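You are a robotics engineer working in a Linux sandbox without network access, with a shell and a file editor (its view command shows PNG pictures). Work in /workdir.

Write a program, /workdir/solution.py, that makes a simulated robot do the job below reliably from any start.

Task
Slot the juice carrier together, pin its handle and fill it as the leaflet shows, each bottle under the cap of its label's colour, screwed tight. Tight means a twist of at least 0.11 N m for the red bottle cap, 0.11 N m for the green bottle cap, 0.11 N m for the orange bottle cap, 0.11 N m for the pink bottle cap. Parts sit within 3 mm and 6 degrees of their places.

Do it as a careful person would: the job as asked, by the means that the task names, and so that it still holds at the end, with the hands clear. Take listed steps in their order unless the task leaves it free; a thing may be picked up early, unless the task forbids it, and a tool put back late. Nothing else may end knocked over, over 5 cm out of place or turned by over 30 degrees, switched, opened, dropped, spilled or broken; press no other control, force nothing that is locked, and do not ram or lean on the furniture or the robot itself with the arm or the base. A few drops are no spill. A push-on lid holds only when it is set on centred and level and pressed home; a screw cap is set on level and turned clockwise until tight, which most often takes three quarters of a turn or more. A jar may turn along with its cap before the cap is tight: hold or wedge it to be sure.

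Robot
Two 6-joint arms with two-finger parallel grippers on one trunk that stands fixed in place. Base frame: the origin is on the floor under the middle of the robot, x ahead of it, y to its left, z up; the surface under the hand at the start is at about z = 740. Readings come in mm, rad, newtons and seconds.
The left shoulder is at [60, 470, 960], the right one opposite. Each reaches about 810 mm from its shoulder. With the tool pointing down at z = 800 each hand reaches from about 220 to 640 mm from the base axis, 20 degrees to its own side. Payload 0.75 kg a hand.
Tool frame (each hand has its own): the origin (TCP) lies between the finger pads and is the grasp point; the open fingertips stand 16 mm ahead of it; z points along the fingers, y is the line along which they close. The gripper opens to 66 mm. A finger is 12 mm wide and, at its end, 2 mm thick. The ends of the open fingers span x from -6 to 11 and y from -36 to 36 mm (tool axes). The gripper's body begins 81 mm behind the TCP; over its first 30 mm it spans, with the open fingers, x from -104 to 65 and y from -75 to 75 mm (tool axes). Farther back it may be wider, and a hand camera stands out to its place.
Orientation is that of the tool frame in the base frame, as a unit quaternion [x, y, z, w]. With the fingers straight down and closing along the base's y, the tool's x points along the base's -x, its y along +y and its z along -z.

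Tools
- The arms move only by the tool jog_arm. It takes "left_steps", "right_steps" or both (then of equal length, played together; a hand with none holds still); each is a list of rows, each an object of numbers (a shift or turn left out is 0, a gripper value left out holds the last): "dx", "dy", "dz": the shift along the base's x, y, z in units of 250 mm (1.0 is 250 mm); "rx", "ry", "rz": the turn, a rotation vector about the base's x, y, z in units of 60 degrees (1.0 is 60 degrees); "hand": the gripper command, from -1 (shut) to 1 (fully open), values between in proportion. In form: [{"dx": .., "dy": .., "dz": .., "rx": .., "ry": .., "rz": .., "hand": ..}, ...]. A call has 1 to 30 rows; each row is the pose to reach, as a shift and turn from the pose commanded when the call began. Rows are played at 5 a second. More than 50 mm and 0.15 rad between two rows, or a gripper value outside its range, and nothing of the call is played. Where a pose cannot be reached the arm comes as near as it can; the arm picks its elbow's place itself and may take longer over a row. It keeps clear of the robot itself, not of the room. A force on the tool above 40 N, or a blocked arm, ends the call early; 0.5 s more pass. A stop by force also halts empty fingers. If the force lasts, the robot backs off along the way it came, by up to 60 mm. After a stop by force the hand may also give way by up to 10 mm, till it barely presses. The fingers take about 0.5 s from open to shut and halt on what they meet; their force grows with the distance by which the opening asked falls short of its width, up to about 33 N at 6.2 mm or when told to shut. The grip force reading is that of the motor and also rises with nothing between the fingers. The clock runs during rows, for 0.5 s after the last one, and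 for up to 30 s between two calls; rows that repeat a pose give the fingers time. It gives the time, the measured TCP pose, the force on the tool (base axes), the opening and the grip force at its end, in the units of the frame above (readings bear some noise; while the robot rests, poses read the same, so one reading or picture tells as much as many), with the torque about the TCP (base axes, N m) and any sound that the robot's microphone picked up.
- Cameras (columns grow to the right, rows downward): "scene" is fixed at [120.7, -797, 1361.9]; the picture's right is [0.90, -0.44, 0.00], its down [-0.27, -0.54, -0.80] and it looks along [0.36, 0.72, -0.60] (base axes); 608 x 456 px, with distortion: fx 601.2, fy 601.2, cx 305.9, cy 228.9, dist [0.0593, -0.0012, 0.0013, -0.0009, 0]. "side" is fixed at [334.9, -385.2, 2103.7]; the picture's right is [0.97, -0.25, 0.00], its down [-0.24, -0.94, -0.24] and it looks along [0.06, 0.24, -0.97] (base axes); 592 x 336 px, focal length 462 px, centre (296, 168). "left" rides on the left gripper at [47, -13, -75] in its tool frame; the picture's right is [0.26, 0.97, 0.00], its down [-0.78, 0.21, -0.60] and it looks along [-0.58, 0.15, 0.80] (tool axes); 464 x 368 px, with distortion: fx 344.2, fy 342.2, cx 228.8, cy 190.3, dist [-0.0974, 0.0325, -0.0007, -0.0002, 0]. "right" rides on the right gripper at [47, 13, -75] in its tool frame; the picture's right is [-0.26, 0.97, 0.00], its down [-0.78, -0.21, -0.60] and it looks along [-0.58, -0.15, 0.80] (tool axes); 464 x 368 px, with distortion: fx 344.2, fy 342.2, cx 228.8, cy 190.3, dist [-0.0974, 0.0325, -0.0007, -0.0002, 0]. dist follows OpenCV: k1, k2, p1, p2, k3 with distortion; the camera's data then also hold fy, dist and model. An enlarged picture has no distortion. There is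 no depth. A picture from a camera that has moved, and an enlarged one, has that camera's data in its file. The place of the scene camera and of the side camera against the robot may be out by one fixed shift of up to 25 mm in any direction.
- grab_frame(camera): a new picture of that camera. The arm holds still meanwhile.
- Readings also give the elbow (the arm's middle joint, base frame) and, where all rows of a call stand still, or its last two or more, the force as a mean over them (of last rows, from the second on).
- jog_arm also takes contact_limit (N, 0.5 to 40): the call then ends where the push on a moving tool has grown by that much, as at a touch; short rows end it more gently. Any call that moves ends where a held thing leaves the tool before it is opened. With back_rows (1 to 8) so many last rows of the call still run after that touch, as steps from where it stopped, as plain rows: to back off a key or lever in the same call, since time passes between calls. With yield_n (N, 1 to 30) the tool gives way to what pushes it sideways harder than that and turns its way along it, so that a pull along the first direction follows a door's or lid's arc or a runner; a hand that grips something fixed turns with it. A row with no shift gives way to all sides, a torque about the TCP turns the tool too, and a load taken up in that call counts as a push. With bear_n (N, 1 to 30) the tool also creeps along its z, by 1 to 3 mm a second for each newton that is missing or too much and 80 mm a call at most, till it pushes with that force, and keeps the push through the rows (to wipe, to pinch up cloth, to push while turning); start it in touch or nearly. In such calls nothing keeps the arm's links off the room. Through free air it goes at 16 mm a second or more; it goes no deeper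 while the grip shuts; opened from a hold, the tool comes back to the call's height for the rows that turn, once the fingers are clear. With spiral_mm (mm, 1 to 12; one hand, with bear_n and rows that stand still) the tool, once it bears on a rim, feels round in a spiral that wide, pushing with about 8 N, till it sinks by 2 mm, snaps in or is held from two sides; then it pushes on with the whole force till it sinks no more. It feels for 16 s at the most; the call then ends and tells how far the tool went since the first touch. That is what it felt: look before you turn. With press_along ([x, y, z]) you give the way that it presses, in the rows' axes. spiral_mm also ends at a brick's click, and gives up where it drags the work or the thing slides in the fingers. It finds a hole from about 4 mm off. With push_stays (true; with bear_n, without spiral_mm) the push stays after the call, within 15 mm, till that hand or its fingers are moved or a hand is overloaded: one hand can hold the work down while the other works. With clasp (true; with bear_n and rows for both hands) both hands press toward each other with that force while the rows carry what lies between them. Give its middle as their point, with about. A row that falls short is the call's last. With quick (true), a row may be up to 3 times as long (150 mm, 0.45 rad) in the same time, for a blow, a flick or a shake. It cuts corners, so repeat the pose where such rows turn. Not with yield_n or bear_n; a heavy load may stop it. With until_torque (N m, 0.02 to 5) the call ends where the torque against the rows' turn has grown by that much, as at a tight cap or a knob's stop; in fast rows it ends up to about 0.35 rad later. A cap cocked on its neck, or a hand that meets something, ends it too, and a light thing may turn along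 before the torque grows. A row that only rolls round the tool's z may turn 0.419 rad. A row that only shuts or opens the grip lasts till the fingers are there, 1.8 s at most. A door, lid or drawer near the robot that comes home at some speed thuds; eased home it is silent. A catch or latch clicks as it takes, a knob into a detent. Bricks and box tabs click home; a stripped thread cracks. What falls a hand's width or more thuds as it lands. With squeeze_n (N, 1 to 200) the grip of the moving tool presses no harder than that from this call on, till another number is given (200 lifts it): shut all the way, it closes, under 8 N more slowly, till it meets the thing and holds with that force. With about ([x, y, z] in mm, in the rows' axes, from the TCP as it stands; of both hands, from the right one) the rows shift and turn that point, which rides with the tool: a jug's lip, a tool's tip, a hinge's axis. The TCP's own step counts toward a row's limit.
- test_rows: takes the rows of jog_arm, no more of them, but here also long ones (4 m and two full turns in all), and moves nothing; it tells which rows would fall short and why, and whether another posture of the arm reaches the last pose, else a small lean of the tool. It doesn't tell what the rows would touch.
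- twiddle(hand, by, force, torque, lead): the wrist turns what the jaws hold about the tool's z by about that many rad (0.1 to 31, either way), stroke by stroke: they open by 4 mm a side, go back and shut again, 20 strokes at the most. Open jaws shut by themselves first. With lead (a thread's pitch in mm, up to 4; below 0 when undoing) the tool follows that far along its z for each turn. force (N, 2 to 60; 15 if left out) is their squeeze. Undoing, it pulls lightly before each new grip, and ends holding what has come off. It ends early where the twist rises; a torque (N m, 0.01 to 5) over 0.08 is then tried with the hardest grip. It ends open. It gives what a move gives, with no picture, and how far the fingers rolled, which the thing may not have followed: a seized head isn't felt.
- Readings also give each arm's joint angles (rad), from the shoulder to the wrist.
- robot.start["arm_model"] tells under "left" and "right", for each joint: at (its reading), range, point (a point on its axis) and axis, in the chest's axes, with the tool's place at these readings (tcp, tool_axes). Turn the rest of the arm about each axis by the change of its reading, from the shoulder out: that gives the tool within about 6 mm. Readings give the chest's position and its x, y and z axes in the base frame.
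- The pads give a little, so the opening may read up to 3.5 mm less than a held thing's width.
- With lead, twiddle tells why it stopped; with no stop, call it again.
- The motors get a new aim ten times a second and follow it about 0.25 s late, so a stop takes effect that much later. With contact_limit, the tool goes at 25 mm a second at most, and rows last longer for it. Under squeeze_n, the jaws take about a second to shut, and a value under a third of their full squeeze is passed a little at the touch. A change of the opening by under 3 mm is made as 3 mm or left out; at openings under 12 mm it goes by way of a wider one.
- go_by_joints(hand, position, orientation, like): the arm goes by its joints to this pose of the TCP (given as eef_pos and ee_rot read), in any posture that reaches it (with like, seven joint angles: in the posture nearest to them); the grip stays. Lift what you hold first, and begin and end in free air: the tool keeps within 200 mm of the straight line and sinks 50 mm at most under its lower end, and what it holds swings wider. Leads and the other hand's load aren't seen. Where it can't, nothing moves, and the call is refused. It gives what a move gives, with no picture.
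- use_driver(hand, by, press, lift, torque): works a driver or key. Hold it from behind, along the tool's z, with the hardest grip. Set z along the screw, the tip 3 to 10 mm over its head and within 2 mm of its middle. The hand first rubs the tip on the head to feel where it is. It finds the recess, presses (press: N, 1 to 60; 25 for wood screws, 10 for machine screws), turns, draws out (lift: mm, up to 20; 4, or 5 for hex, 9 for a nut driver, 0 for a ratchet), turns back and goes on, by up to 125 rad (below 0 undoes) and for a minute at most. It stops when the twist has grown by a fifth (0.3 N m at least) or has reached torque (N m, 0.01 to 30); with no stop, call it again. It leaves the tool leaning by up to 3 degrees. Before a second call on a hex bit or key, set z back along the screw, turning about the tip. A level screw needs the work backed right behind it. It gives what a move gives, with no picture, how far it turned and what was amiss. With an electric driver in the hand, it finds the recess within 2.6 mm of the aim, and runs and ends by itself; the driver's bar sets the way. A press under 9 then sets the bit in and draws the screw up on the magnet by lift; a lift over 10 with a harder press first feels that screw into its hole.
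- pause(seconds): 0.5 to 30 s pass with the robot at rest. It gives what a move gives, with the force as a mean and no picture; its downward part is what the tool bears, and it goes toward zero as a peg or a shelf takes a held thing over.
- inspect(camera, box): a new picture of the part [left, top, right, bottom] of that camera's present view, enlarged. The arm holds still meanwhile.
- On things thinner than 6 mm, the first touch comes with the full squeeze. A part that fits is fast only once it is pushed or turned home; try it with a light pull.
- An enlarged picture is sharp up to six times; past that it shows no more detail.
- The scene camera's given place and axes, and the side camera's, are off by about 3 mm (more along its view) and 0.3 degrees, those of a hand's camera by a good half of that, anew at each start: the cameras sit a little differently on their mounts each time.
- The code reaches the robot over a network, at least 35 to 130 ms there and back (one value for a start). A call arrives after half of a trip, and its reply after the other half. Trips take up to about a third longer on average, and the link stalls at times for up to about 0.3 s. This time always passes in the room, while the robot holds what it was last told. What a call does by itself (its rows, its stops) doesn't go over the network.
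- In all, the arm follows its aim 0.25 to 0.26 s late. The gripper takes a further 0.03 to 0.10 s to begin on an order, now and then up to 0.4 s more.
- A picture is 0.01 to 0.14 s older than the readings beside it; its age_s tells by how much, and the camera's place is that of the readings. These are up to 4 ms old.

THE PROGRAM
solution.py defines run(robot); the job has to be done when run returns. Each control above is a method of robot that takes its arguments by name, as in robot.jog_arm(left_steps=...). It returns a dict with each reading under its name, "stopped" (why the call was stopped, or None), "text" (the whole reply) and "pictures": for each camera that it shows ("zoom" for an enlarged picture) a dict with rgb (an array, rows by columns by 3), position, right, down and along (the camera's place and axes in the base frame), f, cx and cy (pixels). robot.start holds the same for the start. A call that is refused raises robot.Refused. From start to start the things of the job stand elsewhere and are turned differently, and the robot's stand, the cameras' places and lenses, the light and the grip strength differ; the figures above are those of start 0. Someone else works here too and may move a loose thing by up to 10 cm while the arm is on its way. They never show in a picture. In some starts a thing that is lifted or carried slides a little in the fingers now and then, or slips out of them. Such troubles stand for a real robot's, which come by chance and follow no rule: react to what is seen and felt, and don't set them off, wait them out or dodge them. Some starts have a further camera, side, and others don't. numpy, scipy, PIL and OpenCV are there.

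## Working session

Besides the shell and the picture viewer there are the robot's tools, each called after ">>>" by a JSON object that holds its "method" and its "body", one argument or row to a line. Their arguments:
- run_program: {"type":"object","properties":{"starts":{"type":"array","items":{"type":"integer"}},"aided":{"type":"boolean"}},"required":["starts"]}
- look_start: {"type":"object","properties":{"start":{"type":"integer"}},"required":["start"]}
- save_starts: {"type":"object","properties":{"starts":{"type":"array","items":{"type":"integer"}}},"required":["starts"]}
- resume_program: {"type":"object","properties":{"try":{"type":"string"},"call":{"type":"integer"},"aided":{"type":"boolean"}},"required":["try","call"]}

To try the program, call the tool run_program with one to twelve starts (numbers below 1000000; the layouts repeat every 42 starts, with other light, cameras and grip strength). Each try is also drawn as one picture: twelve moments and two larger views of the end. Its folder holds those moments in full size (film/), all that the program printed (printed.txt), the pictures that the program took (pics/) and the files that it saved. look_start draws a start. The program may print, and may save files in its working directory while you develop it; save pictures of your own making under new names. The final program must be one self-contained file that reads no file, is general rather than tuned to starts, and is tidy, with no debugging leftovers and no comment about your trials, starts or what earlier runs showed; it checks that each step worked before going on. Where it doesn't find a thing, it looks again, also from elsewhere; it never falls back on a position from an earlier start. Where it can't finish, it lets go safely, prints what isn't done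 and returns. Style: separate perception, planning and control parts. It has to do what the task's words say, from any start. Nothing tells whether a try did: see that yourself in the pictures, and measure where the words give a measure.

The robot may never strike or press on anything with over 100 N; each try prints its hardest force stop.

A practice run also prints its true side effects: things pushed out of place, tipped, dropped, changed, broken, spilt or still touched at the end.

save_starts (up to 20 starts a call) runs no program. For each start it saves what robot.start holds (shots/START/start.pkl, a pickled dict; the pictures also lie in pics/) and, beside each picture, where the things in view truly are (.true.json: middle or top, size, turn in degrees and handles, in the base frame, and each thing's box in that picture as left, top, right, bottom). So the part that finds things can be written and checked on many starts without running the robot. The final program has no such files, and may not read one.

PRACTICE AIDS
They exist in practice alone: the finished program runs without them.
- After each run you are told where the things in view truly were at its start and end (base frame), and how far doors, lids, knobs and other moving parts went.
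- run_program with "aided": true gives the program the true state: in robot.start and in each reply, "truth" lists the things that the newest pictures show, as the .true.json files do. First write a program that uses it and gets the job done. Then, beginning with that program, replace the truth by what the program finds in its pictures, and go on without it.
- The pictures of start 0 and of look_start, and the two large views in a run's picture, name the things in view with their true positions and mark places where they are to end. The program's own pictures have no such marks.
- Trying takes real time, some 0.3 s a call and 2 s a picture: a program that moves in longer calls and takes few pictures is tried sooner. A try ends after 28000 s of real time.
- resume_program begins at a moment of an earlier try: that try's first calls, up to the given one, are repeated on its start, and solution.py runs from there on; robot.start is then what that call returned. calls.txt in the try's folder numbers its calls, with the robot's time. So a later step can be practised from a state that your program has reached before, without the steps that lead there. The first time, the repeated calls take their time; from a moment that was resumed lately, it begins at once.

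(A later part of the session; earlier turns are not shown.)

```bash
cd /workdir && cat src/a_geometry.py src/b_models.py
```

```text
"""Builds the juice carrier, pins its handle, fills it and screws the caps on.

Parts of this file: geometry, models, perception, planning, control, the job.
Lengths are in mm, angles in rad, forces in N.  A pose is a 4 x 4 matrix.
"""
import collections
import copy
import itertools

import cv2
import numpy as np
from scipy.spatial import ConvexHull
from scipy.spatial.transform import Rotation

# ======================================================================== geometry

X, Y, Z = np.eye(3)
DEG = np.pi / 180
TABLE = 740.0
SIDES = {'left': -1, 'right': 1}
OTHER = {'left': 'right', 'right': 'left'}


def unit(v):
    return v / (np.linalg.norm(v, axis=-1, keepdims=True) + 1e-12)


def wrap(angle, period=2 * np.pi):
    return (angle + period / 2) % period - period / 2


def rot(v):
    """Rotation matrix of a rotation vector."""
    return cv2.Rodrigues(np.asarray(v, float))[0]


def rotvec(R):
    return Rotation.from_matrix(R).as_rotvec()


def pose(R, p):
    T = np.eye(4)
    T[:3, :3], T[:3, 3] = R, p
    return T


def shift(*p):
    return pose(np.eye(3), np.ravel(p))


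def spin(v):
    return pose(rot(v), 0)


def flat(x, y, yaw=0.0, z=TABLE):
    return pose(rot(Z * yaw), [x, y, z])


def inv(T):
    return pose(T[:3, :3].T, -T[:3, :3].T @ T[:3, 3])


def apply(T, points):
    return np.asarray(points) @ T[:3, :3].T + T[:3, 3]


def twist(x):
    return pose(rot(x[3:]), x[:3])


def untwist(T):
    return np.r_[T[:3, 3], rotvec(T[:3, :3])]


def yaw_of(T):
    return np.arctan2(T[1, 0], T[0, 0])


def lean_of(T):
    return np.arccos(np.clip(T[2, 2], -1, 1))


def gap(A, B):
    return np.linalg.norm(A[:3, 3] - B[:3, 3])


def alike(A, B, mm, degrees):
    return gap(A, B) < mm and abs(yaw_of(inv(A) @ B)) < degrees * DEG


def between(A, B, t):
    R = rot(t * rotvec(B[:3, :3] @ A[:3, :3].T)) @ A[:3, :3]
    return pose(R, A[:3, 3] + t * (B[:3, 3] - A[:3, 3]))


DOWN = spin(Y * np.pi)


def pointing(azimuth, tilt, roll=0.0):
    """Tool turned from straight down so that it points out towards an azimuth."""
    return spin(Z * azimuth) @ spin(-Y * tilt) @ DOWN @ spin(Z * roll)


class Chain:
    """Kinematics and weight of one arm, from the joint angles as they are read.

    Its errors are the offsets of the six joints, a twist of its foot and a twist of its camera.
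    """

    UPPER = np.array([59.55, 0, 300])
    FORE = 300.0
    HAND = 199.8
    LOW = np.array([-1.9, -1.5, 0.5, -2.4, 0.28, -2.95])      # the range that plans keep to
    HIGH = np.array([1.9, 1.15, 2.8, 2.4, 2.1, 2.95])
    STRETCH = np.array([[0, 0, -.14, 0, -.16, 0], [0, .055, 0, 0, 0, 0]])      # what is added to it for far things

    def __init__(self, side, errors=np.zeros(18)):
        self.sign = s = SIDES[side]
        self.offsets, self.limits = errors[:6], np.array([self.LOW, self.HIGH])
        self.foot = shift(60, -470 * s, 960) @ twist(errors[6:12])
        self.shoulder = self.foot[:3, 3]
        along = unit(np.array([-.5762, -.1531 * s, .8028]))
        down = unit(np.cross(along, [-.2564 * s, .9666, 0]))
        self.mount = pose(np.c_[np.cross(down, along), down, along], [47, 12.6 * s, -76.55]) @ twist(errors[12:])

    def stretched(self):
        """The same arm, allowed nearly to the ends of its joints' range."""
        chain = copy.copy(self)
        chain.limits = self.limits + self.STRETCH
        return chain

    def links(self, q):
        """Points on the joint axes, the axes, and the tool's pose."""
        s, q = self.sign, q + self.offsets
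        waist = self.foot[:3, :3] @ rot(Z * s * q[0])
        elbow = self.shoulder + waist @ rot(Y * q[1]) @ self.UPPER
        fore = waist @ rot(Y * (q[1] + q[2]))
        wrist = elbow + fore[:, 2] * self.FORE
        rolled = fore @ rot(Z * s * q[3])
        R = rolled @ rot(Y * q[4]) @ rot(Z * s * q[5])
        points = np.array([self.shoulder, self.shoulder, elbow, wrist, wrist, wrist])
        axes = np.array([s * waist[:, 2], waist[:, 1], waist[:, 1], s * fore[:, 2], rolled[:, 1], s * R[:, 2]])
        return points, axes, pose(R, wrist + R[:, 2] * self.HAND)

    def tool(self, q):
        return self.links(q)[2]

    def jacobian(self, q, point=None):
        points, axes, T = self.links(q)
        return np.c_[np.cross(axes, (T[:3, 3] if point is None else point) - points), axes].T

    def weight(self, q):
        """Joint torques (N m) from the arm's own weight."""
        points, axes, T = self.links(q)
        shoulder, elbow, wrist = points[1:4]
        masses = [(1, .79, .3 * shoulder + .7 * elbow), (2, .32, .65 * elbow + .35 * wrist),
                  (3, .41, .15 * elbow + .85 * wrist), (4, .115, wrist + T[:3, 2] * 40),
                  (5, .7, wrist + T[:3, 2] * 110 - T[:3, 0] * 10)]
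        levers = np.cross(axes, Z)
        return sum((np.arange(6) <= last) * mass * 9.81e-3 * ((centre - points) * levers).sum(1)
                   for last, mass, centre in masses)

    def solve(self, T):
        """Joint angles for one tool pose or an array of them; NaN beyond the arm's length."""
        s, a, b = self.sign, np.linalg.norm(self.UPPER), self.FORE
        T = inv(self.foot) @ T
        x, y, z = np.moveaxis(T[..., :3, 3] - T[..., :3, 2] * self.HAND, -1, 0)
        azimuth, slope, d = np.arctan2(y, x), np.arctan2(np.hypot(x, y), z), np.sqrt(x * x + y * y + z * z)
        with np.errstate(invalid='ignore'):
            upper = slope - np.arccos((a * a + d * d - b * b) / (2 * a * d))
            fore = slope + np.arccos((b * b + d * d - a * a) / (2 * b * d))
        upper = upper - np.arctan2(self.UPPER[0], self.UPPER[2])
        ca, sa, cf, sf = (v[..., None] for v in (np.cos(azimuth), np.sin(azimuth), np.cos(fore), np.sin(fore)))
        outward, across = ca * T[..., 0, :3] + sa * T[..., 1, :3], ca * T[..., 1, :3] - sa * T[..., 0, :3]
        under, along = cf * outward - sf * T[..., 2, :3], sf * outward + cf * T[..., 2, :3]
        q = [s * azimuth, upper, fore - upper, s * np.arctan2(across[..., 2], under[..., 2]),
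             np.arccos(along[..., 2].clip(-1, 1)), s * np.arctan2(along[..., 1], -along[..., 0])]
        return np.stack(q, -1) - self.offsets

    def strain(self, T):
        """Nought for a tool pose that is reached with ease, one at the end of the range, infinite beyond."""
        q = self.solve(T)
        within = ((q > self.limits[0]) & (q < self.limits[1])).all(-1)
        return np.where(within, np.exp(-np.minimum(q - self.LOW, self.HIGH - q) / .2).sum(-1), np.inf)

    def forearm(self, T):
        """Points along the axis of the forearm, for an array of tool poses."""
        q = self.solve(T) + self.offsets
        azimuth, slope = self.sign * q[..., 0], q[..., 1] + q[..., 2]
        along = np.stack([np.sin(slope) * np.cos(azimuth), np.sin(slope) * np.sin(azimuth), np.cos(slope)], -1)
        wrist = T[..., :3, 3] - T[..., :3, 2] * self.HAND
        return wrist - np.multiply.outer(np.arange(40, self.FORE, 40), along @ self.foot[:3, :3].T)

    def joints_read(self, reply, side):
        """Joint angles from a reply, sharpened by its finer reading of the tool's pose."""
        q = np.array(reply[side + '_joint angles'])[[0, 1, 3, 4, 5, 6]]
        T = self.tool(q)
        R = Rotation.from_quat(reply[side + '_ee_rot']).as_matrix()
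        miss = np.r_[reply[side + '_eef_pos'] - T[:3, 3], rotvec(R @ T[:3, :3].T)]
        trust = 1 / np.repeat([.12, .0015], 3)
        J = self.jacobian(q) * trust[:, None]
        return q + np.linalg.solve(J.T @ J + np.eye(6) / .00065 ** 2, J.T @ (miss * trust))

    def looking_at(self, target, azimuth, tilt, distance, roll=0.0):
        """Tool pose that brings a point into the part of the picture above the fingers."""
        T = pointing(azimuth, tilt, roll)
        sight = self.mount[:3, :3] @ unit(np.array([0, -.26, 1]))
        return shift(target - T[:3, :3] @ (self.mount[:3, 3] + distance * sight)) @ T


NOMINAL = {side: Chain(side) for side in SIDES}
from a_geometry import *
# ======================================================================== models


class Hull:
    """A convex solid: its corners, its planes and points along its edges."""

    def __init__(self, corners, planes, points, growth=0.0):
        self.corners, self.planes, self.points, self.growth = corners, planes, points, growth
        self.centre = (corners.min(0) + corners.max(0)) / 2
        self.radius = np.linalg.norm(corners - self.centre, axis=1).max() + 2 * growth

    @staticmethod
    def round(corners, step=3.5):
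        corners = np.array(corners, float)
        hull = ConvexHull(corners)
        planes = np.unique(hull.equations.round(5), axis=0)
        points = [corners[hull.vertices]]
        for i, (face, beside) in enumerate(zip(hull.simplices, hull.neighbors)):
            for k, j in enumerate(beside):
                if j > i and hull.equations[i, :3] @ hull.equations[j, :3] < .99:
                    a, b = corners[np.delete(face, k)]
                    points.append(np.linspace(a, b, int(np.linalg.norm(b - a) / step) + 2)[1:-1])
        return Hull(corners[hull.vertices], planes, np.vstack(points))

    def moved(self, T):
        normals = self.planes[:, :3] @ T[:3, :3].T
        planes = np.c_[normals, self.planes[:, 3] - normals @ T[:3, 3]]
        return Hull(apply(T, self.corners), planes, apply(T, self.points), self.growth)

    def grown(self, by):
        return Hull(self.corners, self.planes - [0, 0, 0, by], self.points, self.growth + by)

    def distance(self, points):
        """Lower bound of the distance of points from the solid, negative inside."""
        return (points @ self.planes[:, :3].T + self.planes[:, 3]).max(-1)


def block(xs, ys, zs, step=3.5):
    return Hull.round(list(itertools.product(xs, ys, zs)), step)


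def ring(radius, z, count=12):
    angle = np.arange(count) * 2 * np.pi / count
    return np.c_[radius * np.cos(angle), radius * np.sin(angle), np.full(count, z)]


def turned(profile, step=3.5):
    return Hull.round(np.vstack([ring(r, z) for r, z in profile]), step)


def rod(a, b, radius):
    along = unit(b - a)
    side = unit(np.cross(along, X if abs(along[0]) < .9 else Y))
    T = pose(np.c_[side, np.cross(along, side), along], a)
    ends = np.vstack([ring(radius, z, 6) for z in (0, np.linalg.norm(b - a))])
    return Hull.round(apply(T, ends), 20)


def edge(a, b, face, other=None, weight=1.0, step=3.0):
    """Marks along an edge: point, direction, normals of the two faces, weight."""
    a, b = np.array(a, float), np.array(b, float)
    length = np.linalg.norm(b - a)
    margin = min(1.0, length / 3)
    count = max(1, round((length - 2 * margin) / step))
    along = (np.arange(count) + .5) / count * (length - 2 * margin) + margin
    rest = np.r_[unit(b - a), face, face if other is None else other, weight]
    return np.c_[a + along[:, None] * unit(b - a), np.tile(rest, (count, 1))]


def box_edges(xs, ys, zs, step=3.0, weight=1.0):
    spans, marks = (xs, ys, zs), []
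    for axis, i, j in itertools.product(range(3), (0, 1), (0, 1)):
        u, v = (axis + 1) % 3, (axis + 2) % 3
        ends = np.zeros((2, 3))
        ends[:, axis], ends[:, u], ends[:, v] = spans[axis], spans[u][i], spans[v][j]
        marks.append(edge(*ends, np.eye(3)[u] * (2 * i - 1), np.eye(3)[v] * (2 * j - 1), weight, step))
    return marks


def moved_marks(marks, T):
    turned_vectors = (marks[:, 3:12].reshape(-1, 3) @ T[:3, :3].T).reshape(-1, 9)
    return np.c_[apply(T, marks[:, :3]), turned_vectors, marks[:, 12]]


class Shape:
    """What a thing looks like (marks on its edges) and what room it takes (hulls).

    The outline of a round part depends on where it is seen from, so such parts
    are kept as lathes: a pose and a profile of (radius, height) about its z.
    """

    def __init__(self, marks, hulls, lathes=()):
        self.fixed = np.vstack([np.zeros((0, 13))] + list(marks))
        self.hulls, self.lathes = list(hulls), list(lathes)
        self.corners = np.vstack([h.corners for h in self.hulls])

    def plus(self, other, T, weight=1.0):
        return Shape([self.fixed, moved_marks(other.fixed, T) * np.r_[np.ones(12), weight]],
                     self.hulls + [h.moved(T) for h in other.hulls],
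                     self.lathes + [(T @ L, profile) for L, profile in other.lathes])

    def marks(self, eye):
        marks = [self.fixed]
        for T, profile in self.lathes:
            e = apply(inv(T), eye)
            for (r0, z0), (r1, z1) in zip(profile, profile[1:]):
                out, up = unit(np.array([z1 - z0, r0 - r1], float))
                cosine = (out * r0 - up * (e[2] - z0)) / (out * np.hypot(e[0], e[1]) + 1e-9)
                if abs(cosine) < 1 and z1 - z0 > 3:
                    for angle in np.arctan2(e[1], e[0]) + np.array([-1, 1]) * np.arccos(cosine):
                        radial = np.array([np.cos(angle), np.sin(angle), 0])
                        a, b = radial * r0 + Z * z0, radial * r1 + Z * z1
                        marks.append(moved_marks(edge(a, b, unit(e - a), step=2), T))
        return np.vstack(marks)


def rim(radius, z, below, above, weight=1.0):
    """Marks round a circle; its two faces are given as (outward, upward) normals."""
    radial = ring(1, 0, int(radius * 2.5))
    return np.c_[radial * radius + Z * z, np.cross(Z, radial), radial * below[0] + Z * below[1],
                 radial * above[0] + Z * above[1], np.full(len(radial), weight)]


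DECK = 16.0             # top of the carrier's floor
PITCH = 52.0            # between slots, and between notches
WALL = 50.0             # height of the cross and side boards
HANDLE_TOP = 138.0
FORK_X, FORK_Y, FORK_TOP = 84.0, 11.4, 44.0
PIN_Z, PIN_HEAD, PIN_SHAFT = 30.2, 20.0, 27.0
BOTTLE_TOP = 95.5
CAP_TOP = 15.0
RACK_TOP = 13.5
BOARDS, ROUND, LOOSE = ('cross', 'side', 'handle'), ('bottle', 'cap'), ('bottle', 'cap', 'pin')


def floor_shape():
    marks, hulls = [], [block((-102, 102), (-68, 68), (0, DECK))]
    for s in (-1, 1):
        marks += [edge([-94, s * 68, DECK], [94, s * 68, DECK], Z, s * Y),
                  edge([s * 102, -60, DECK], [s * 102, 60, DECK], Z, s * X)]
        for x in (-PITCH, 0, PITCH):
            marks += [edge([x + s * 3.2, -33, DECK - 1], [x + s * 3.2, 33, DECK - 1], unit(Z - s * X)),
                      edge([x - 2.5, s * 35.25, DECK - 1], [x + 2.5, s * 35.25, DECK - 1], unit(Z - s * Y),
                           step=1.5)]
        for t in (-1, 1):
            xs, ys = sorted([s * 73, s * 95]), sorted([t * 3.35, t * FORK_Y])
            hulls.append(block(xs, ys, (DECK, FORK_TOP)))
            for (x, i), (y, j) in itertools.product(zip(xs, (-1, 1)), zip(ys, (-1, 1))):
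                marks.append(edge([x, y, DECK], [x, y, FORK_TOP - 2], i * X, j * Y))
            x, y = s * FORK_X, t * FORK_Y
            marks += [edge([x - 9, y, FORK_TOP], [x + 9, y, FORK_TOP], Z, t * Y),
                      edge([x - 9, y, DECK], [x + 9, y, DECK], t * Y)]
            for k in (-3.25, 3.25):
                marks += [edge([x - 3, y, PIN_Z + k], [x + 3, y, PIN_Z + k], t * Y, step=1),
                          edge([x + k, y, PIN_Z - 3], [x + k, y, PIN_Z + 3], t * Y, step=1)]
    hulls[0] = block((-102, 102), (-68, 68), (0, DECK - 1))
    return Shape(marks, hulls)


def board_shape(outlines, solids):
    """A 6 mm board in its x-z plane; outlines run with the wood on their left."""
    marks = []
    for outline in outlines:
        corners = [np.array([x, 0.0, z]) for x, z in outline]
        normals = [np.cross(Y, unit(b - a)) for a, b in zip(corners, corners[1:] + corners[:1])]
        for k, (a, b) in enumerate(zip(corners, corners[1:] + corners[:1])):
            marks += [edge(a + 3 * s * Y, b + 3 * s * Y, s * Y, normals[k]) for s in (-1, 1)]
            if normals[k] @ normals[k - 1] < .7:
                marks.append(edge(a - 3 * Y, a + 3 * Y, normals[k - 1], normals[k], step=1.5))
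    return Shape(marks, [Hull.round([(x, y, z) for x, z in solid for y in (-3, 3)]) for solid in solids])


def notches(z, way):
    """Outline of the three notches in the edge at height z, cut upward (1) or downward (-1)."""
    cut = [(-5.25, 0), (-3.25, 4), (-3.25, 25), (3.25, 25), (3.25, 4), (5.25, 0)]
    return [(way * (centre + x), z + way * depth) for centre in (-PITCH, 0, PITCH) for x, depth in cut]


def rectangle(half, low, high):
    return [(-half, low), (half, low), (half, high), (-half, high)]


def cross_shape():
    outline = [(-63, 0), (-35, 0), (-35, -8), (35, -8), (35, 0), (63, 0), (63, WALL - 4), (61, WALL)]
    outline += notches(WALL, -1) + [(-61, WALL), (-63, WALL - 4)]
    return board_shape([outline], [rectangle(63, 0, WALL), rectangle(35, -8, 0)])


def side_shape():
    return board_shape([[(-63, 0)] + notches(0, 1) + [(63, 0), (63, WALL), (-63, WALL)]],
                       [rectangle(63, 0, WALL)])


def handle_shape():
    top = [(96, 0), (96, WALL), (38, HANDLE_TOP), (-38, HANDLE_TOP), (-96, WALL), (-96, 0)]
    window = rectangle(40, HANDLE_TOP - 38, HANDLE_TOP - 16)[::-1]
    return board_shape([notches(0, 1) + top, window], [top])


def pin_shape():
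    """Origin in the middle of the head, shaft along x."""
    T = spin(Y * np.pi / 2)
    half, tip = np.array([PIN_HEAD / 2, 8, 8]), PIN_HEAD / 2 + PIN_SHAFT
    profile = [(3, PIN_HEAD / 2), (3, tip - 1.5)]
    marks = box_edges(*[(-h, h) for h in half - .4], 2) + [moved_marks(rim(2.6, tip - .5, (1, 0), (0, 1)), T)]
    return Shape(marks, [block(*[(-h, h) for h in half - .4]), turned(profile + [(2, tip)]).moved(T)], [(T, profile)])


def bottle_shape():
    body, neck = [(19, 0), (19, 66), (13, 80)], [(13, 80), (13, BOTTLE_TOP - 2)]
    marks = [rim(19, 1, (1, 0), (1, 0), .5), rim(13, 80, (1, 0), (1, 0)),
             rim(11.5, BOTTLE_TOP, (.7, .7), (0, 1), .5)]
    return Shape(marks, [turned(body), turned(neck + [(11.5, BOTTLE_TOP)])],
                 [(np.eye(4), body), (np.eye(4), neck)])


def cap_shape():
    profile = [(15, 0), (15, CAP_TOP - 1)]
    return Shape([rim(15, 0, (1, 0), (1, 0)), rim(14.5, CAP_TOP - .5, (1, 0), (0, 1))],
                 [turned(profile + [(14, CAP_TOP)])], [(np.eye(4), profile)])


def rack_shape():
    return Shape(box_edges((-102.5, 102.5), (-101.5, 101.5), (0, RACK_TOP), 6, .3),
                 [block((-103, 103), (-102, 102), (0, RACK_TOP), 8)])


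def leaflet_shape():
    """A sheet that leans back on its stand; origin under the middle of its lower edge."""
    corners = apply(spin(Y * 30 * DEG), [[0, -210, 0], [0, 210, 0], [0, 210, 297], [0, -210, 297]]) + 2 * Z
    face = rot(Y * 30 * DEG) @ -X
    marks = [edge(a, b, face, -face, step=8) for a, b in zip(corners, np.roll(corners, 1, 0))]
    return Shape(marks, [Hull.round(np.vstack([corners, corners[2:] * [1, 1, 0]]), 20)])


def stand_shape():
    """The room round its own plate and the feet of its arms that the robot keeps its hands out of."""
    feet = [turned([(110, 0), (110, 200)], 25).moved(shift(60, y, 0)) for y in (-470, 470)]
    return Shape([], [block((-100, 184), (-600, 600), (-50, 102), 25)] + feet)


SHAPES = {'floor': floor_shape(), 'cross': cross_shape(), 'side': side_shape(), 'handle': handle_shape(),
          'pin': pin_shape(), 'bottle': bottle_shape(), 'cap': cap_shape(), 'rack': rack_shape(),
          'leaflet': leaflet_shape(), 'stranger': Shape([], [turned([(25, 0), (25, 90)], 8)]),
          'stand': stand_shape()}

# Where the boards stand in the rack.
RACK_PLACES = [(kind, shift(0, 34 * k - 85, RACK_TOP if kind == 'cross' else 4.7))
               for k, kind in enumerate(['cross'] * 3 + ['side'] * 2 + ['handle'])]

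# Where the parts belong, in the frame of the floor, whose label is on its -y face.
CROSS_PLACES = [flat(x, 0, np.pi / 2, DECK) for x in (-PITCH, 0, PITCH)]
SIDE_PLACES = [flat(0, y, 0, DECK) for y in (-PITCH, PITCH)]
HANDLE_PLACE = flat(0, 0, 0, DECK)
BOARD_PLACES = list(zip((kind for kind, _ in RACK_PLACES), CROSS_PLACES + SIDE_PLACES + [HANDLE_PLACE]))
PIN_PLACES = [flat(x, -FORK_Y - PIN_HEAD / 2, np.pi / 2, PIN_Z) for x in (-FORK_X, FORK_X)]
CELLS = {colour: flat(x * PITCH / 2, y * PITCH / 2, -y * np.pi / 2, DECK)
         for colour, x, y in (('orange', -1, 1), ('pink', 1, 1), ('red', -1, -1), ('green', 1, -1))}

# The finished carrier, empty and full.  Its boards have some play, so they tell little of where its floor is.
SHAPES['empty'] = SHAPES['floor']
for _kind, _place in BOARD_PLACES + [('pin', T) for T in PIN_PLACES]:
    SHAPES['empty'] = SHAPES['empty'].plus(SHAPES[_kind], _place, .04)
SHAPES['carrier'] = SHAPES['empty']
for _place in CELLS.values():
    SHAPES['carrier'] = SHAPES['carrier'].plus(SHAPES['bottle'], _place)

# Sections of a finger in the tool's frame: z, least and greatest x, inner and outer face.
FINGER_SECTIONS = [(16, -4, 8, 0, 2), (0, -9, 13, 0, 9.5), (-30, -19.5, 23, 4, 23), (-48, -27, 30, 6.5, 27.5),
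                   (-74, -27, 30, 7.5, 27.5)]
FINGERS = [Hull.round([(x, s * y, z) for z, *rest in FINGER_SECTIONS for x in rest[:2] for y in rest[2:]])
           for s in (-1, 1)]
PALM = [Hull.round([*itertools.product((-17, 23), (-76, 76), (-99, -74)), *itertools.product([-36], (-22, 22), (-99, -86))], 5),
        block((-115, -58), (-26, 26), (-137, -96), 6),
        block((-58, 24), (-28, 28), (-230, -99), 10), block((24, 66), (-36, 36), (-95, -68), 6)]


def fingers(width):
    return [finger.moved(shift(0, s * width / 2, 0)) for s, finger in zip((-1, 1), FINGERS)]


def gripper(width):
    return fingers(width) + [hull.grown(2) for hull in PALM]


def arm_solids(chain, q, width):
    (shoulder, _, elbow, wrist, *_), _, T = chain.links(q)
    links = [rod(shoulder - 130 * Z, shoulder + 30 * Z, 85), rod(shoulder, elbow, 55), rod(elbow, wrist, 42)]
    return links + [hull.moved(T) for hull in fingers(width) + PALM]


class Thing:
    """A thing of the job, or an obstacle, with its pose as last seen."""

    def __init__(self, kind, T, colour=None, shape=None):
        self.kind, self.T, self.colour = kind, T, colour
        self.shape = shape or SHAPES[kind]
        self.loose = kind in LOOSE
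        self.home = T               # where it was last taken from
        self.bound_for = None       # its pose against the carrier, once it is on its way there

    def __repr__(self):
        return f'{self.colour} {self.kind}' if self.colour else self.kind

    def hulls(self, T=None):
        """Its solids, where it is or at another pose."""
        return [h.moved(self.T if T is None else T) for h in self.shape.hulls]

    def points(self, T=None):
        """Points along its edges, where it is or at another pose."""
        return apply(self.T if T is None else T, np.vstack([h.points for h in self.shape.hulls])[::5])
```

```bash
cd /workdir && cat src/c_vision.py
```

```text
from b_models import *
# ======================================================================== perception: pictures


def spread(mm, degrees):
    """Expected error of a pose, per axis of a twist."""
    return np.r_[np.broadcast_to(mm, 3), np.broadcast_to(degrees, 3) * DEG]


def hidden(points, eye, hulls):
    """Which points have a solid between them and the eye."""
    out = np.zeros(len(points), bool)
    sights = eye - points
    lengths = np.linalg.norm(sights, axis=1)
    for hull in hulls:
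        offset = hull.centre - points
        along = np.clip((offset * sights).sum(1) / lengths, 0, lengths)
        near = np.flatnonzero(~out & ((offset ** 2).sum(1) - along ** 2 < hull.radius ** 2))
        if len(near):
            depth = -(points[near] @ hull.planes[:, :3].T + hull.planes[:, 3] + .2)
            rate = sights[near] @ hull.planes[:, :3].T
            t = depth / np.where(np.abs(rate) < 1e-9, 1e-9, rate)
            entering = rate <= -1e-9
            out[near] = np.where(entering, t, 0).max(1).clip(0) < np.where(entering, 1, t).min(1).clip(None, 1)
    return out


# Colours after white balance: range of hue (degrees), of saturation, and of value against the table's.
COLOURS = [('red', (-7, 9), (.2, 1), (.1, 9)), ('pink', (-40, -8), (.2, 1), (.3, 9)),
           ('orange', (20, 34), (.56, 1), (.4, 9)), ('orange', (17, 29), (.3, 1), (1.06, 9)),
           ('green', (50, 135), (.2, 1), (.2, 9)), ('brown', (13, 26), (.2, .6), (.15, 1.1)),
           ('wood', (27, 42), (.18, .54), (.2, 9)), ('plain', (-999, 999), (-1, .16), (.55, 9)),
           ('vivid', (-999, 999), (.3, 1), (.25, 9))]


class View:
    """One picture, the pose of its camera, and the solids of the robot in front of it."""

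    def __init__(self, picture, camera, joints=None):
        self.camera, self.joints, self.white, self.posture = camera, joints, None, {}
        self.rgb = np.ascontiguousarray(picture['rgb'][..., :3])
        self.size = np.array(self.rgb.shape[1::-1])
        self.f = np.array([picture['f'], picture.get('fy') or picture['f']])
        self.c = np.array([picture['cx'], picture['cy']]) - .5
        self.dist = np.zeros(5) if picture.get('dist') is None else np.array(picture['dist'], float)
        U, _, V = np.linalg.svd(np.c_[picture['right'], picture['down'], picture['along']])
        self.given = self.T = pose(U @ V, picture['position'])
        self.blockers = []
        self.doubt = spread(.3, .1)
        self.image = cv2.GaussianBlur(np.log(self.rgb.astype(np.float32) + 20), (0, 0), .6)
        self._directions, self._hsv, self._colours = None, None, {}

    def project(self, points):
        """Pixels of points given in the camera's frame."""
        u = points[..., :2] / np.maximum(points[..., 2:], 1e-3)
        k1, k2, p1, p2, k3 = self.dist
        x, y = u[..., :1].clip(-2, 2), u[..., 1:].clip(-2, 2)
        r = np.minimum(x * x + y * y, 1.5)
        skew = np.concatenate([2 * p1 * x * y + p2 * (r + 2 * x * x), p1 * (r + 2 * y * y) + 2 * p2 * x * y], -1)
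        return (u * (1 + r * (k1 + r * (k2 + r * k3))) + skew) * self.f + self.c

    def pixels(self, points):
        return self.project(apply(inv(self.T), points))

    def inside(self, pixels, border=3):
        return ((pixels > border) & (pixels < self.size - 1 - border)).all(-1)

    def scale(self, point):
        """Pixels per mm at a point."""
        return self.f[0] / max(apply(inv(self.T), point)[2], 20)

    def sees(self, points, others=()):
        local = apply(inv(self.T), points)
        ok = self.inside(self.project(local)) & (local[:, 2] > 5)
        ok[ok] = ~hidden(points[ok], self.T[:3, 3], list(others) + self.blockers)
        return ok

    def marks(self, shape, T, others=()):
        """The marks of a shape, in its own frame, that the picture should show."""
        eye = apply(inv(T), self.T[:3, 3])
        marks = shape.marks(eye)
        sight = unit(eye - marks[:, :3])
        marks = marks[np.maximum((sight * marks[:, 6:9]).sum(1), (sight * marks[:, 9:12]).sum(1)) > 0]
        marks = marks[~hidden(marks[:, :3], eye, shape.hulls)]
        return marks[self.sees(apply(T, marks[:, :3]), others)]

    def normals(self, marks, T):
        """Pixels of marks and the picture's directions across them; T leads into the camera's frame."""
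        points = apply(T, marks[:, :3])
        pixels = self.project(points)
        along = unit(self.project(points + .1 * marks[:, 3:6] @ T[:3, :3].T) - pixels)
        return pixels, along[:, ::-1] * [-1, 1]

    def edges_near(self, pixels, normals, radius):
        """Offsets and trust of the four strongest edges across each mark."""
        t = np.arange(-radius - 1, radius + 1.01, .5)
        profile = 0
        for aside in (-1.5, 0, 1.5):
            grid = (pixels + aside * normals[:, ::-1] * [-1, 1])[:, None] + t[:, None] * normals[:, None]
            profile = profile + cv2.remap(self.image, grid.astype(np.float32), None, cv2.INTER_LINEAR,
                                          borderMode=cv2.BORDER_REPLICATE) / 3
        change = profile[:, 2:] - profile[:, :-2]
        grey = change.mean(2)
        g = np.sqrt(grey ** 2 + 4 * ((change - grey[..., None]) ** 2).mean(2))
        before, here, after = g[:, :-2], g[:, 1:-1], g[:, 2:]
        peak = (here > before) & (here >= after)
        offset = np.where(peak, t[2:-2] + .25 * (before - after) / np.minimum(before - 2 * here + after, -1e-9), 0)
        best = np.argsort(-here * peak, 1)[:, :4]
        strength = np.take_along_axis(here * peak, best, 1)
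        trust = strength ** 2 / (strength ** 2 + .04 ** 2) * np.sqrt(strength / (strength[:, :1] + 1e-6))
        return np.take_along_axis(offset, best, 1), trust

    def blocked(self):
        """Mask of the pixels that the robot covers."""
        mask = np.zeros(self.rgb.shape[:2], np.uint8)
        for hull in self.blockers:
            points = apply(inv(self.T), hull.points)
            points = points[(points[:, 2] > 5) & (np.abs(points[:, :2]).max(1) < 4 * points[:, 2])]
            if len(points) > 2:
                outline = cv2.convexHull(self.project(points).clip(-9999, 9999).astype(np.int32))
                cv2.fillConvexPoly(mask, outline, 1)
        return cv2.dilate(mask, np.ones((11, 11))) > 0

    def balance(self):
        """The colour of the grey table in this picture."""
        if self.white is None:
            high, low = self.rgb.max(2), self.rgb.min(2)
            grey = (high - low < .25 * high) & (high > .6 * np.percentile(high, 80))
            self.white = np.median(self.rgb[grey], 0) if grey.any() else np.full(3, 128)
        return self.white

    def colour(self, name, points):
        """How well the picture has a colour at each of the points, from 0 to 1."""
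        if self._hsv is None:
            rgb = cv2.GaussianBlur(self.rgb.astype(np.float32), (0, 0), .8) / self.balance()
            hue, saturation, value = cv2.split(cv2.cvtColor(np.float32(rgb), cv2.COLOR_RGB2HSV))
            self._hsv = np.float16([wrap(hue - 90, 360) + 90, saturation * value / (value + .1), value])
        if name not in self._colours:
            fits = [[(np.minimum(channel - low, high - channel) / soft + .5).clip(0, 1)
                     for channel, (low, high), soft in zip(np.float32(self._hsv), ranges, (4, .08, .15))]
                    for colour, *ranges in COLOURS if colour == name]
            self._colours[name] = np.uint8(255 * np.min(fits, 1).max(0) + .5)
        return sample(self._colours[name], self.pixels(points)) / 255

    def directions(self, blur):
        """For eight directions, how near each pixel is to an edge that faces that way."""
        if self._directions is None:
            gx, gy = (cv2.Sobel(self.image, cv2.CV_32F, dx, 1 - dx, scale=1 / 8) for dx in (1, 0))

            def product(a, b):
                return 4 * (a * b).mean(2) - 3 * a.mean(2) * b.mean(2)

            xx, yy, xy = product(gx, gx), product(gy, gy), product(gx, gy)
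            cosine, sine = np.array([xx - yy, 2 * xy]) / (xx + yy + .03 ** 2)
            self._directions = [np.uint8(255 * (cosine * np.cos(a) + sine * np.sin(a)).clip(0, 1) ** 2 + .5)
                                for a in np.arange(8) * np.pi / 4]
        blocked, kernel = self.blocked(), np.ones((2 * int(blur / 2) + 1,) * 2)
        maps = np.array([cv2.GaussianBlur(np.float32(cv2.dilate(m, kernel)), (0, 0), blur) for m in self._directions])
        maps -= maps[:, ~blocked].mean() if not blocked.all() else 0
        maps[:, blocked] = 0
        return maps


def sample(image, pixels, layer=None):
    """Values of a map at pixels, nought outside it."""
    height, width = image.shape[-2:]
    x, y = np.moveaxis(np.rint(pixels.clip(-1, 9999)).astype(int), -1, 0)
    inside = (x >= 0) & (y >= 0) & (x < width) & (y < height)
    index = (y.clip(0, height - 1), x.clip(0, width - 1))
    return inside * image[index if layer is None else (layer,) + index]


def seek(views, shape, T, axes, others=(), pivot=np.zeros(3)):
    """The pose whose edges the pictures bear out best; axes holds the values to try per axis of a twist."""
    offsets = np.array(list(itertools.product(*[np.atleast_1d(a) for a in axes])), float)
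    turns = Rotation.from_rotvec(offsets[:, 3:]).as_matrix()
    step = max([np.diff(a).min() for a in axes[:3] if np.size(a) > 1] + [1.0])
    score = np.zeros(len(offsets))
    for view in views:
        marks = view.marks(shape, T, others)
        if len(marks) < 8:
            continue
        marks = marks[::len(marks) // 150 + 1]
        into = inv(view.T) @ T
        normals = view.normals(marks, into)[1]
        layers = np.rint(np.arctan2(normals[:, 1], normals[:, 0]) / (np.pi / 8)).astype(int) % 8
        maps = view.directions(np.clip(.5 * step * view.scale(T[:3, 3]), 1, 8))
        for rows in np.array_split(np.arange(len(offsets)), len(offsets) // 2000 + 1):
            points = (marks[:, :3] - pivot) @ turns[rows].transpose(0, 2, 1) + offsets[rows, None, :3] + pivot
            score[rows] += sample(maps, view.project(apply(into, points)), layers) @ marks[:, 12]
    return T @ shift(pivot) @ twist(offsets[score.argmax()]) @ shift(-pivot)


def steps(reach, step):
    count = int(np.ceil(reach / step))
    return np.arange(-count, count + 1) * step


class Fit:
    """One shape to be fitted: its pose, how far that may be out, and how well it then matches."""

    def __init__(self, shape, T, doubt, seen_by=None):
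        self.shape, self.T, self.doubt, self.seen_by = shape, T, doubt, seen_by
        self.match, self.count, self.covariance = 0.0, 0, np.diag(doubt ** 2)


def align(views, fits, others=(), reach=3.0):
    """Moves shapes and cameras, each within its doubt, till the edges match; reach is in mm."""
    doubts = np.concatenate([item.doubt for item in fits + views])
    starts = [item.T for item in fits + views]
    x = np.zeros(len(doubts))
    for share in (1, .6, .35, .2, .1):
        solids = [[h.moved(fit.T) for h in fit.shape.hulls] for fit in fits]
        pairs = []
        for (i, fit), (j, view) in itertools.product(enumerate(fits), enumerate(views, len(fits))):
            if fit.seen_by is None or view in fit.seen_by:
                rest = [h for k, hulls in enumerate(solids) if k != i for h in hulls]
                marks = view.marks(fit.shape, fit.T, rest + list(others))
                if len(marks):
                    pixels, normals = view.normals(marks, inv(view.T) @ fit.T)
                    scale = view.scale(apply(fit.T, marks[:, :3].mean(0)))
                    radius = np.ceil(np.clip(reach * share * scale, max(2, .5 * scale), 30))
                    pairs.append((i, j, marks, pixels, normals, radius, scale,
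                                  *view.edges_near(pixels, normals, radius)))
        for _ in range(3):
            H, b = np.eye(len(x)), -x
            matched = np.zeros((len(fits), 2))
            for i, j, marks, pixels, normals, radius, scale, offsets, trust in pairs:
                fit, view = fits[i], views[j - len(fits)]
                T = inv(view.T) @ fit.T
                points = apply(T, marks[:, :3])
                misses = offsets - ((view.project(points) - pixels) * normals).sum(1, keepdims=True)
                belief = trust * np.exp(-.5 * (misses / (radius / 3)) ** 2)
                belief /= belief.sum(1, keepdims=True) + .1
                weight = belief.sum(1)
                miss = (belief * misses).sum(1) / (weight + 1e-9)
                matched[i] += (weight > .5) @ marks[:, 12], marks[:, 12].sum()
                weight = weight * marks[:, 12] / (1.2 ** 2 + (.5 * scale) ** 2)
                g = normals * view.f
                g = np.c_[g, -(g * points[:, :2]).sum(1) / points[:, 2]] / points[:, 2:]
                own = g @ T[:3, :3]
                index = np.r_[6 * i:6 * i + 6, 6 * j:6 * j + 6]
                J = np.c_[own, np.cross(marks[:, :3], own), -g, -np.cross(points, g)] * doubts[index]
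                H[np.ix_(index, index)] += J.T @ (J * weight[:, None])
                b[index] += J.T @ (weight * miss)
            x = x + np.linalg.solve(H, b)
            for item, start, change in zip(fits + views, starts, (x * doubts).reshape(-1, 6)):
                item.T = start @ twist(change)
    covariance = np.linalg.inv(H) * np.outer(doubts, doubts)
    for i, fit in enumerate(fits):
        fit.count = matched[i, 1]
        fit.match = matched[i, 0] / max(fit.count, 10)
        fit.covariance = covariance[6 * i:6 * i + 6, 6 * i:6 * i + 6]
    for view, start in zip(views, starts[len(fits):]):
        view.T = start


class Calibration:
    """Errors of the arms and true places of the cameras, found from sightings of the carrier's floor."""

    ARM_DOUBT = np.r_[.02, .008, .008, .045, .03, .045, spread([5, 5, 3], [.3, .3, .01]), spread(1.3, .2)]
    FIXED_DOUBT = spread(15, .35)

    def __init__(self):
        self.reset()

    def reset(self):
        self.errors = {side: np.zeros(18) for side in SIDES}
        self.chains = dict(NOMINAL)
        self.place, self.sightings = None, []       # the floor's x, y and yaw

    def forget(self, camera):
        self.sightings = [sighting for sighting in self.sightings if sighting[0] != camera]

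    def camera_pose(self, camera, given, joints):
        """Where a camera truly is: a fixed one from its given pose, a hand's from the arm's joints."""
        if camera not in SIDES:
            return given @ twist(self.errors.setdefault(camera, np.zeros(6)))
        return self.chains[camera].tool(joints) @ self.chains[camera].mount

    def count(self, camera):
        return sum(sighting[0] == camera for sighting in self.sightings)

    def add(self, view, fit):
        """Notes a free fit of the floor."""
        noise = spread(.35, .12) if view.camera in SIDES else spread(.2, .05)
        root = np.linalg.cholesky(np.linalg.inv(fit.covariance + np.diag(noise ** 2))).T
        self.sightings.append((view.camera, view.given, view.joints, inv(view.T) @ fit.T, root))

    def solve(self, rounds=4):
        """Robust least squares; returns how far each sighting is from agreeing, in sigmas."""
        cameras = list(self.errors)
        starts = dict(zip(cameras, np.cumsum([0] + [len(self.errors[c]) for c in cameras])))
        prior = np.concatenate([self.ARM_DOUBT if c in SIDES else self.FIXED_DOUBT for c in cameras])
        size = len(prior) + 3
        for _ in range(rounds):
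            H, b, misses = np.eye(size) * 1e-5, np.zeros(size), []
            H[:len(prior), :len(prior)] += np.diag(prior ** -2)
            b[:len(prior)] = -np.concatenate([self.errors[c] for c in cameras]) / prior ** 2
            for camera, given, joints, seen, root in self.sightings:
                C, P = self.camera_pose(camera, given, joints), flat(*self.place)
                motions = motions_of(C, P[:3, 3])
                if camera in SIDES:
                    chain = self.chains[camera]
                    motions = np.vstack([chain.jacobian(joints, P[:3, 3]).T, motions_of(chain.foot, P[:3, 3]), motions])
                J = np.zeros((size, 6))
                J[starts[camera]:][:len(motions)] = motions
                J[-3:] = -np.eye(6)[[0, 1, 5]]
                J = root @ (J.reshape(-1, 3) @ P[:3, :3]).reshape(size, 6).T
                miss = root @ untwist(inv(P) @ C @ seen)
                misses.append(np.linalg.norm(miss) / 6 ** .5)
                weight = 1 / (1 + (misses[-1] / 3) ** 2)
                H += weight * J.T @ J
                b -= weight * J.T @ miss
            change = np.linalg.solve(H, b)
            for c in cameras:
                self.errors[c] = self.errors[c] + change[starts[c]:][:len(self.errors[c])]
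            self.chains.update({side: Chain(side, self.errors[side]) for side in SIDES})
            self.place = self.place + change[-3:]
        return np.array(misses)


def motions_of(frame, point):
    """How a point and its axes move under each of the six twists of a frame that carries it."""
    axes = frame[:3, :3].T
    return np.block([[axes, 0 * axes], [np.cross(axes, point - frame[:3, 3]), axes]])
```

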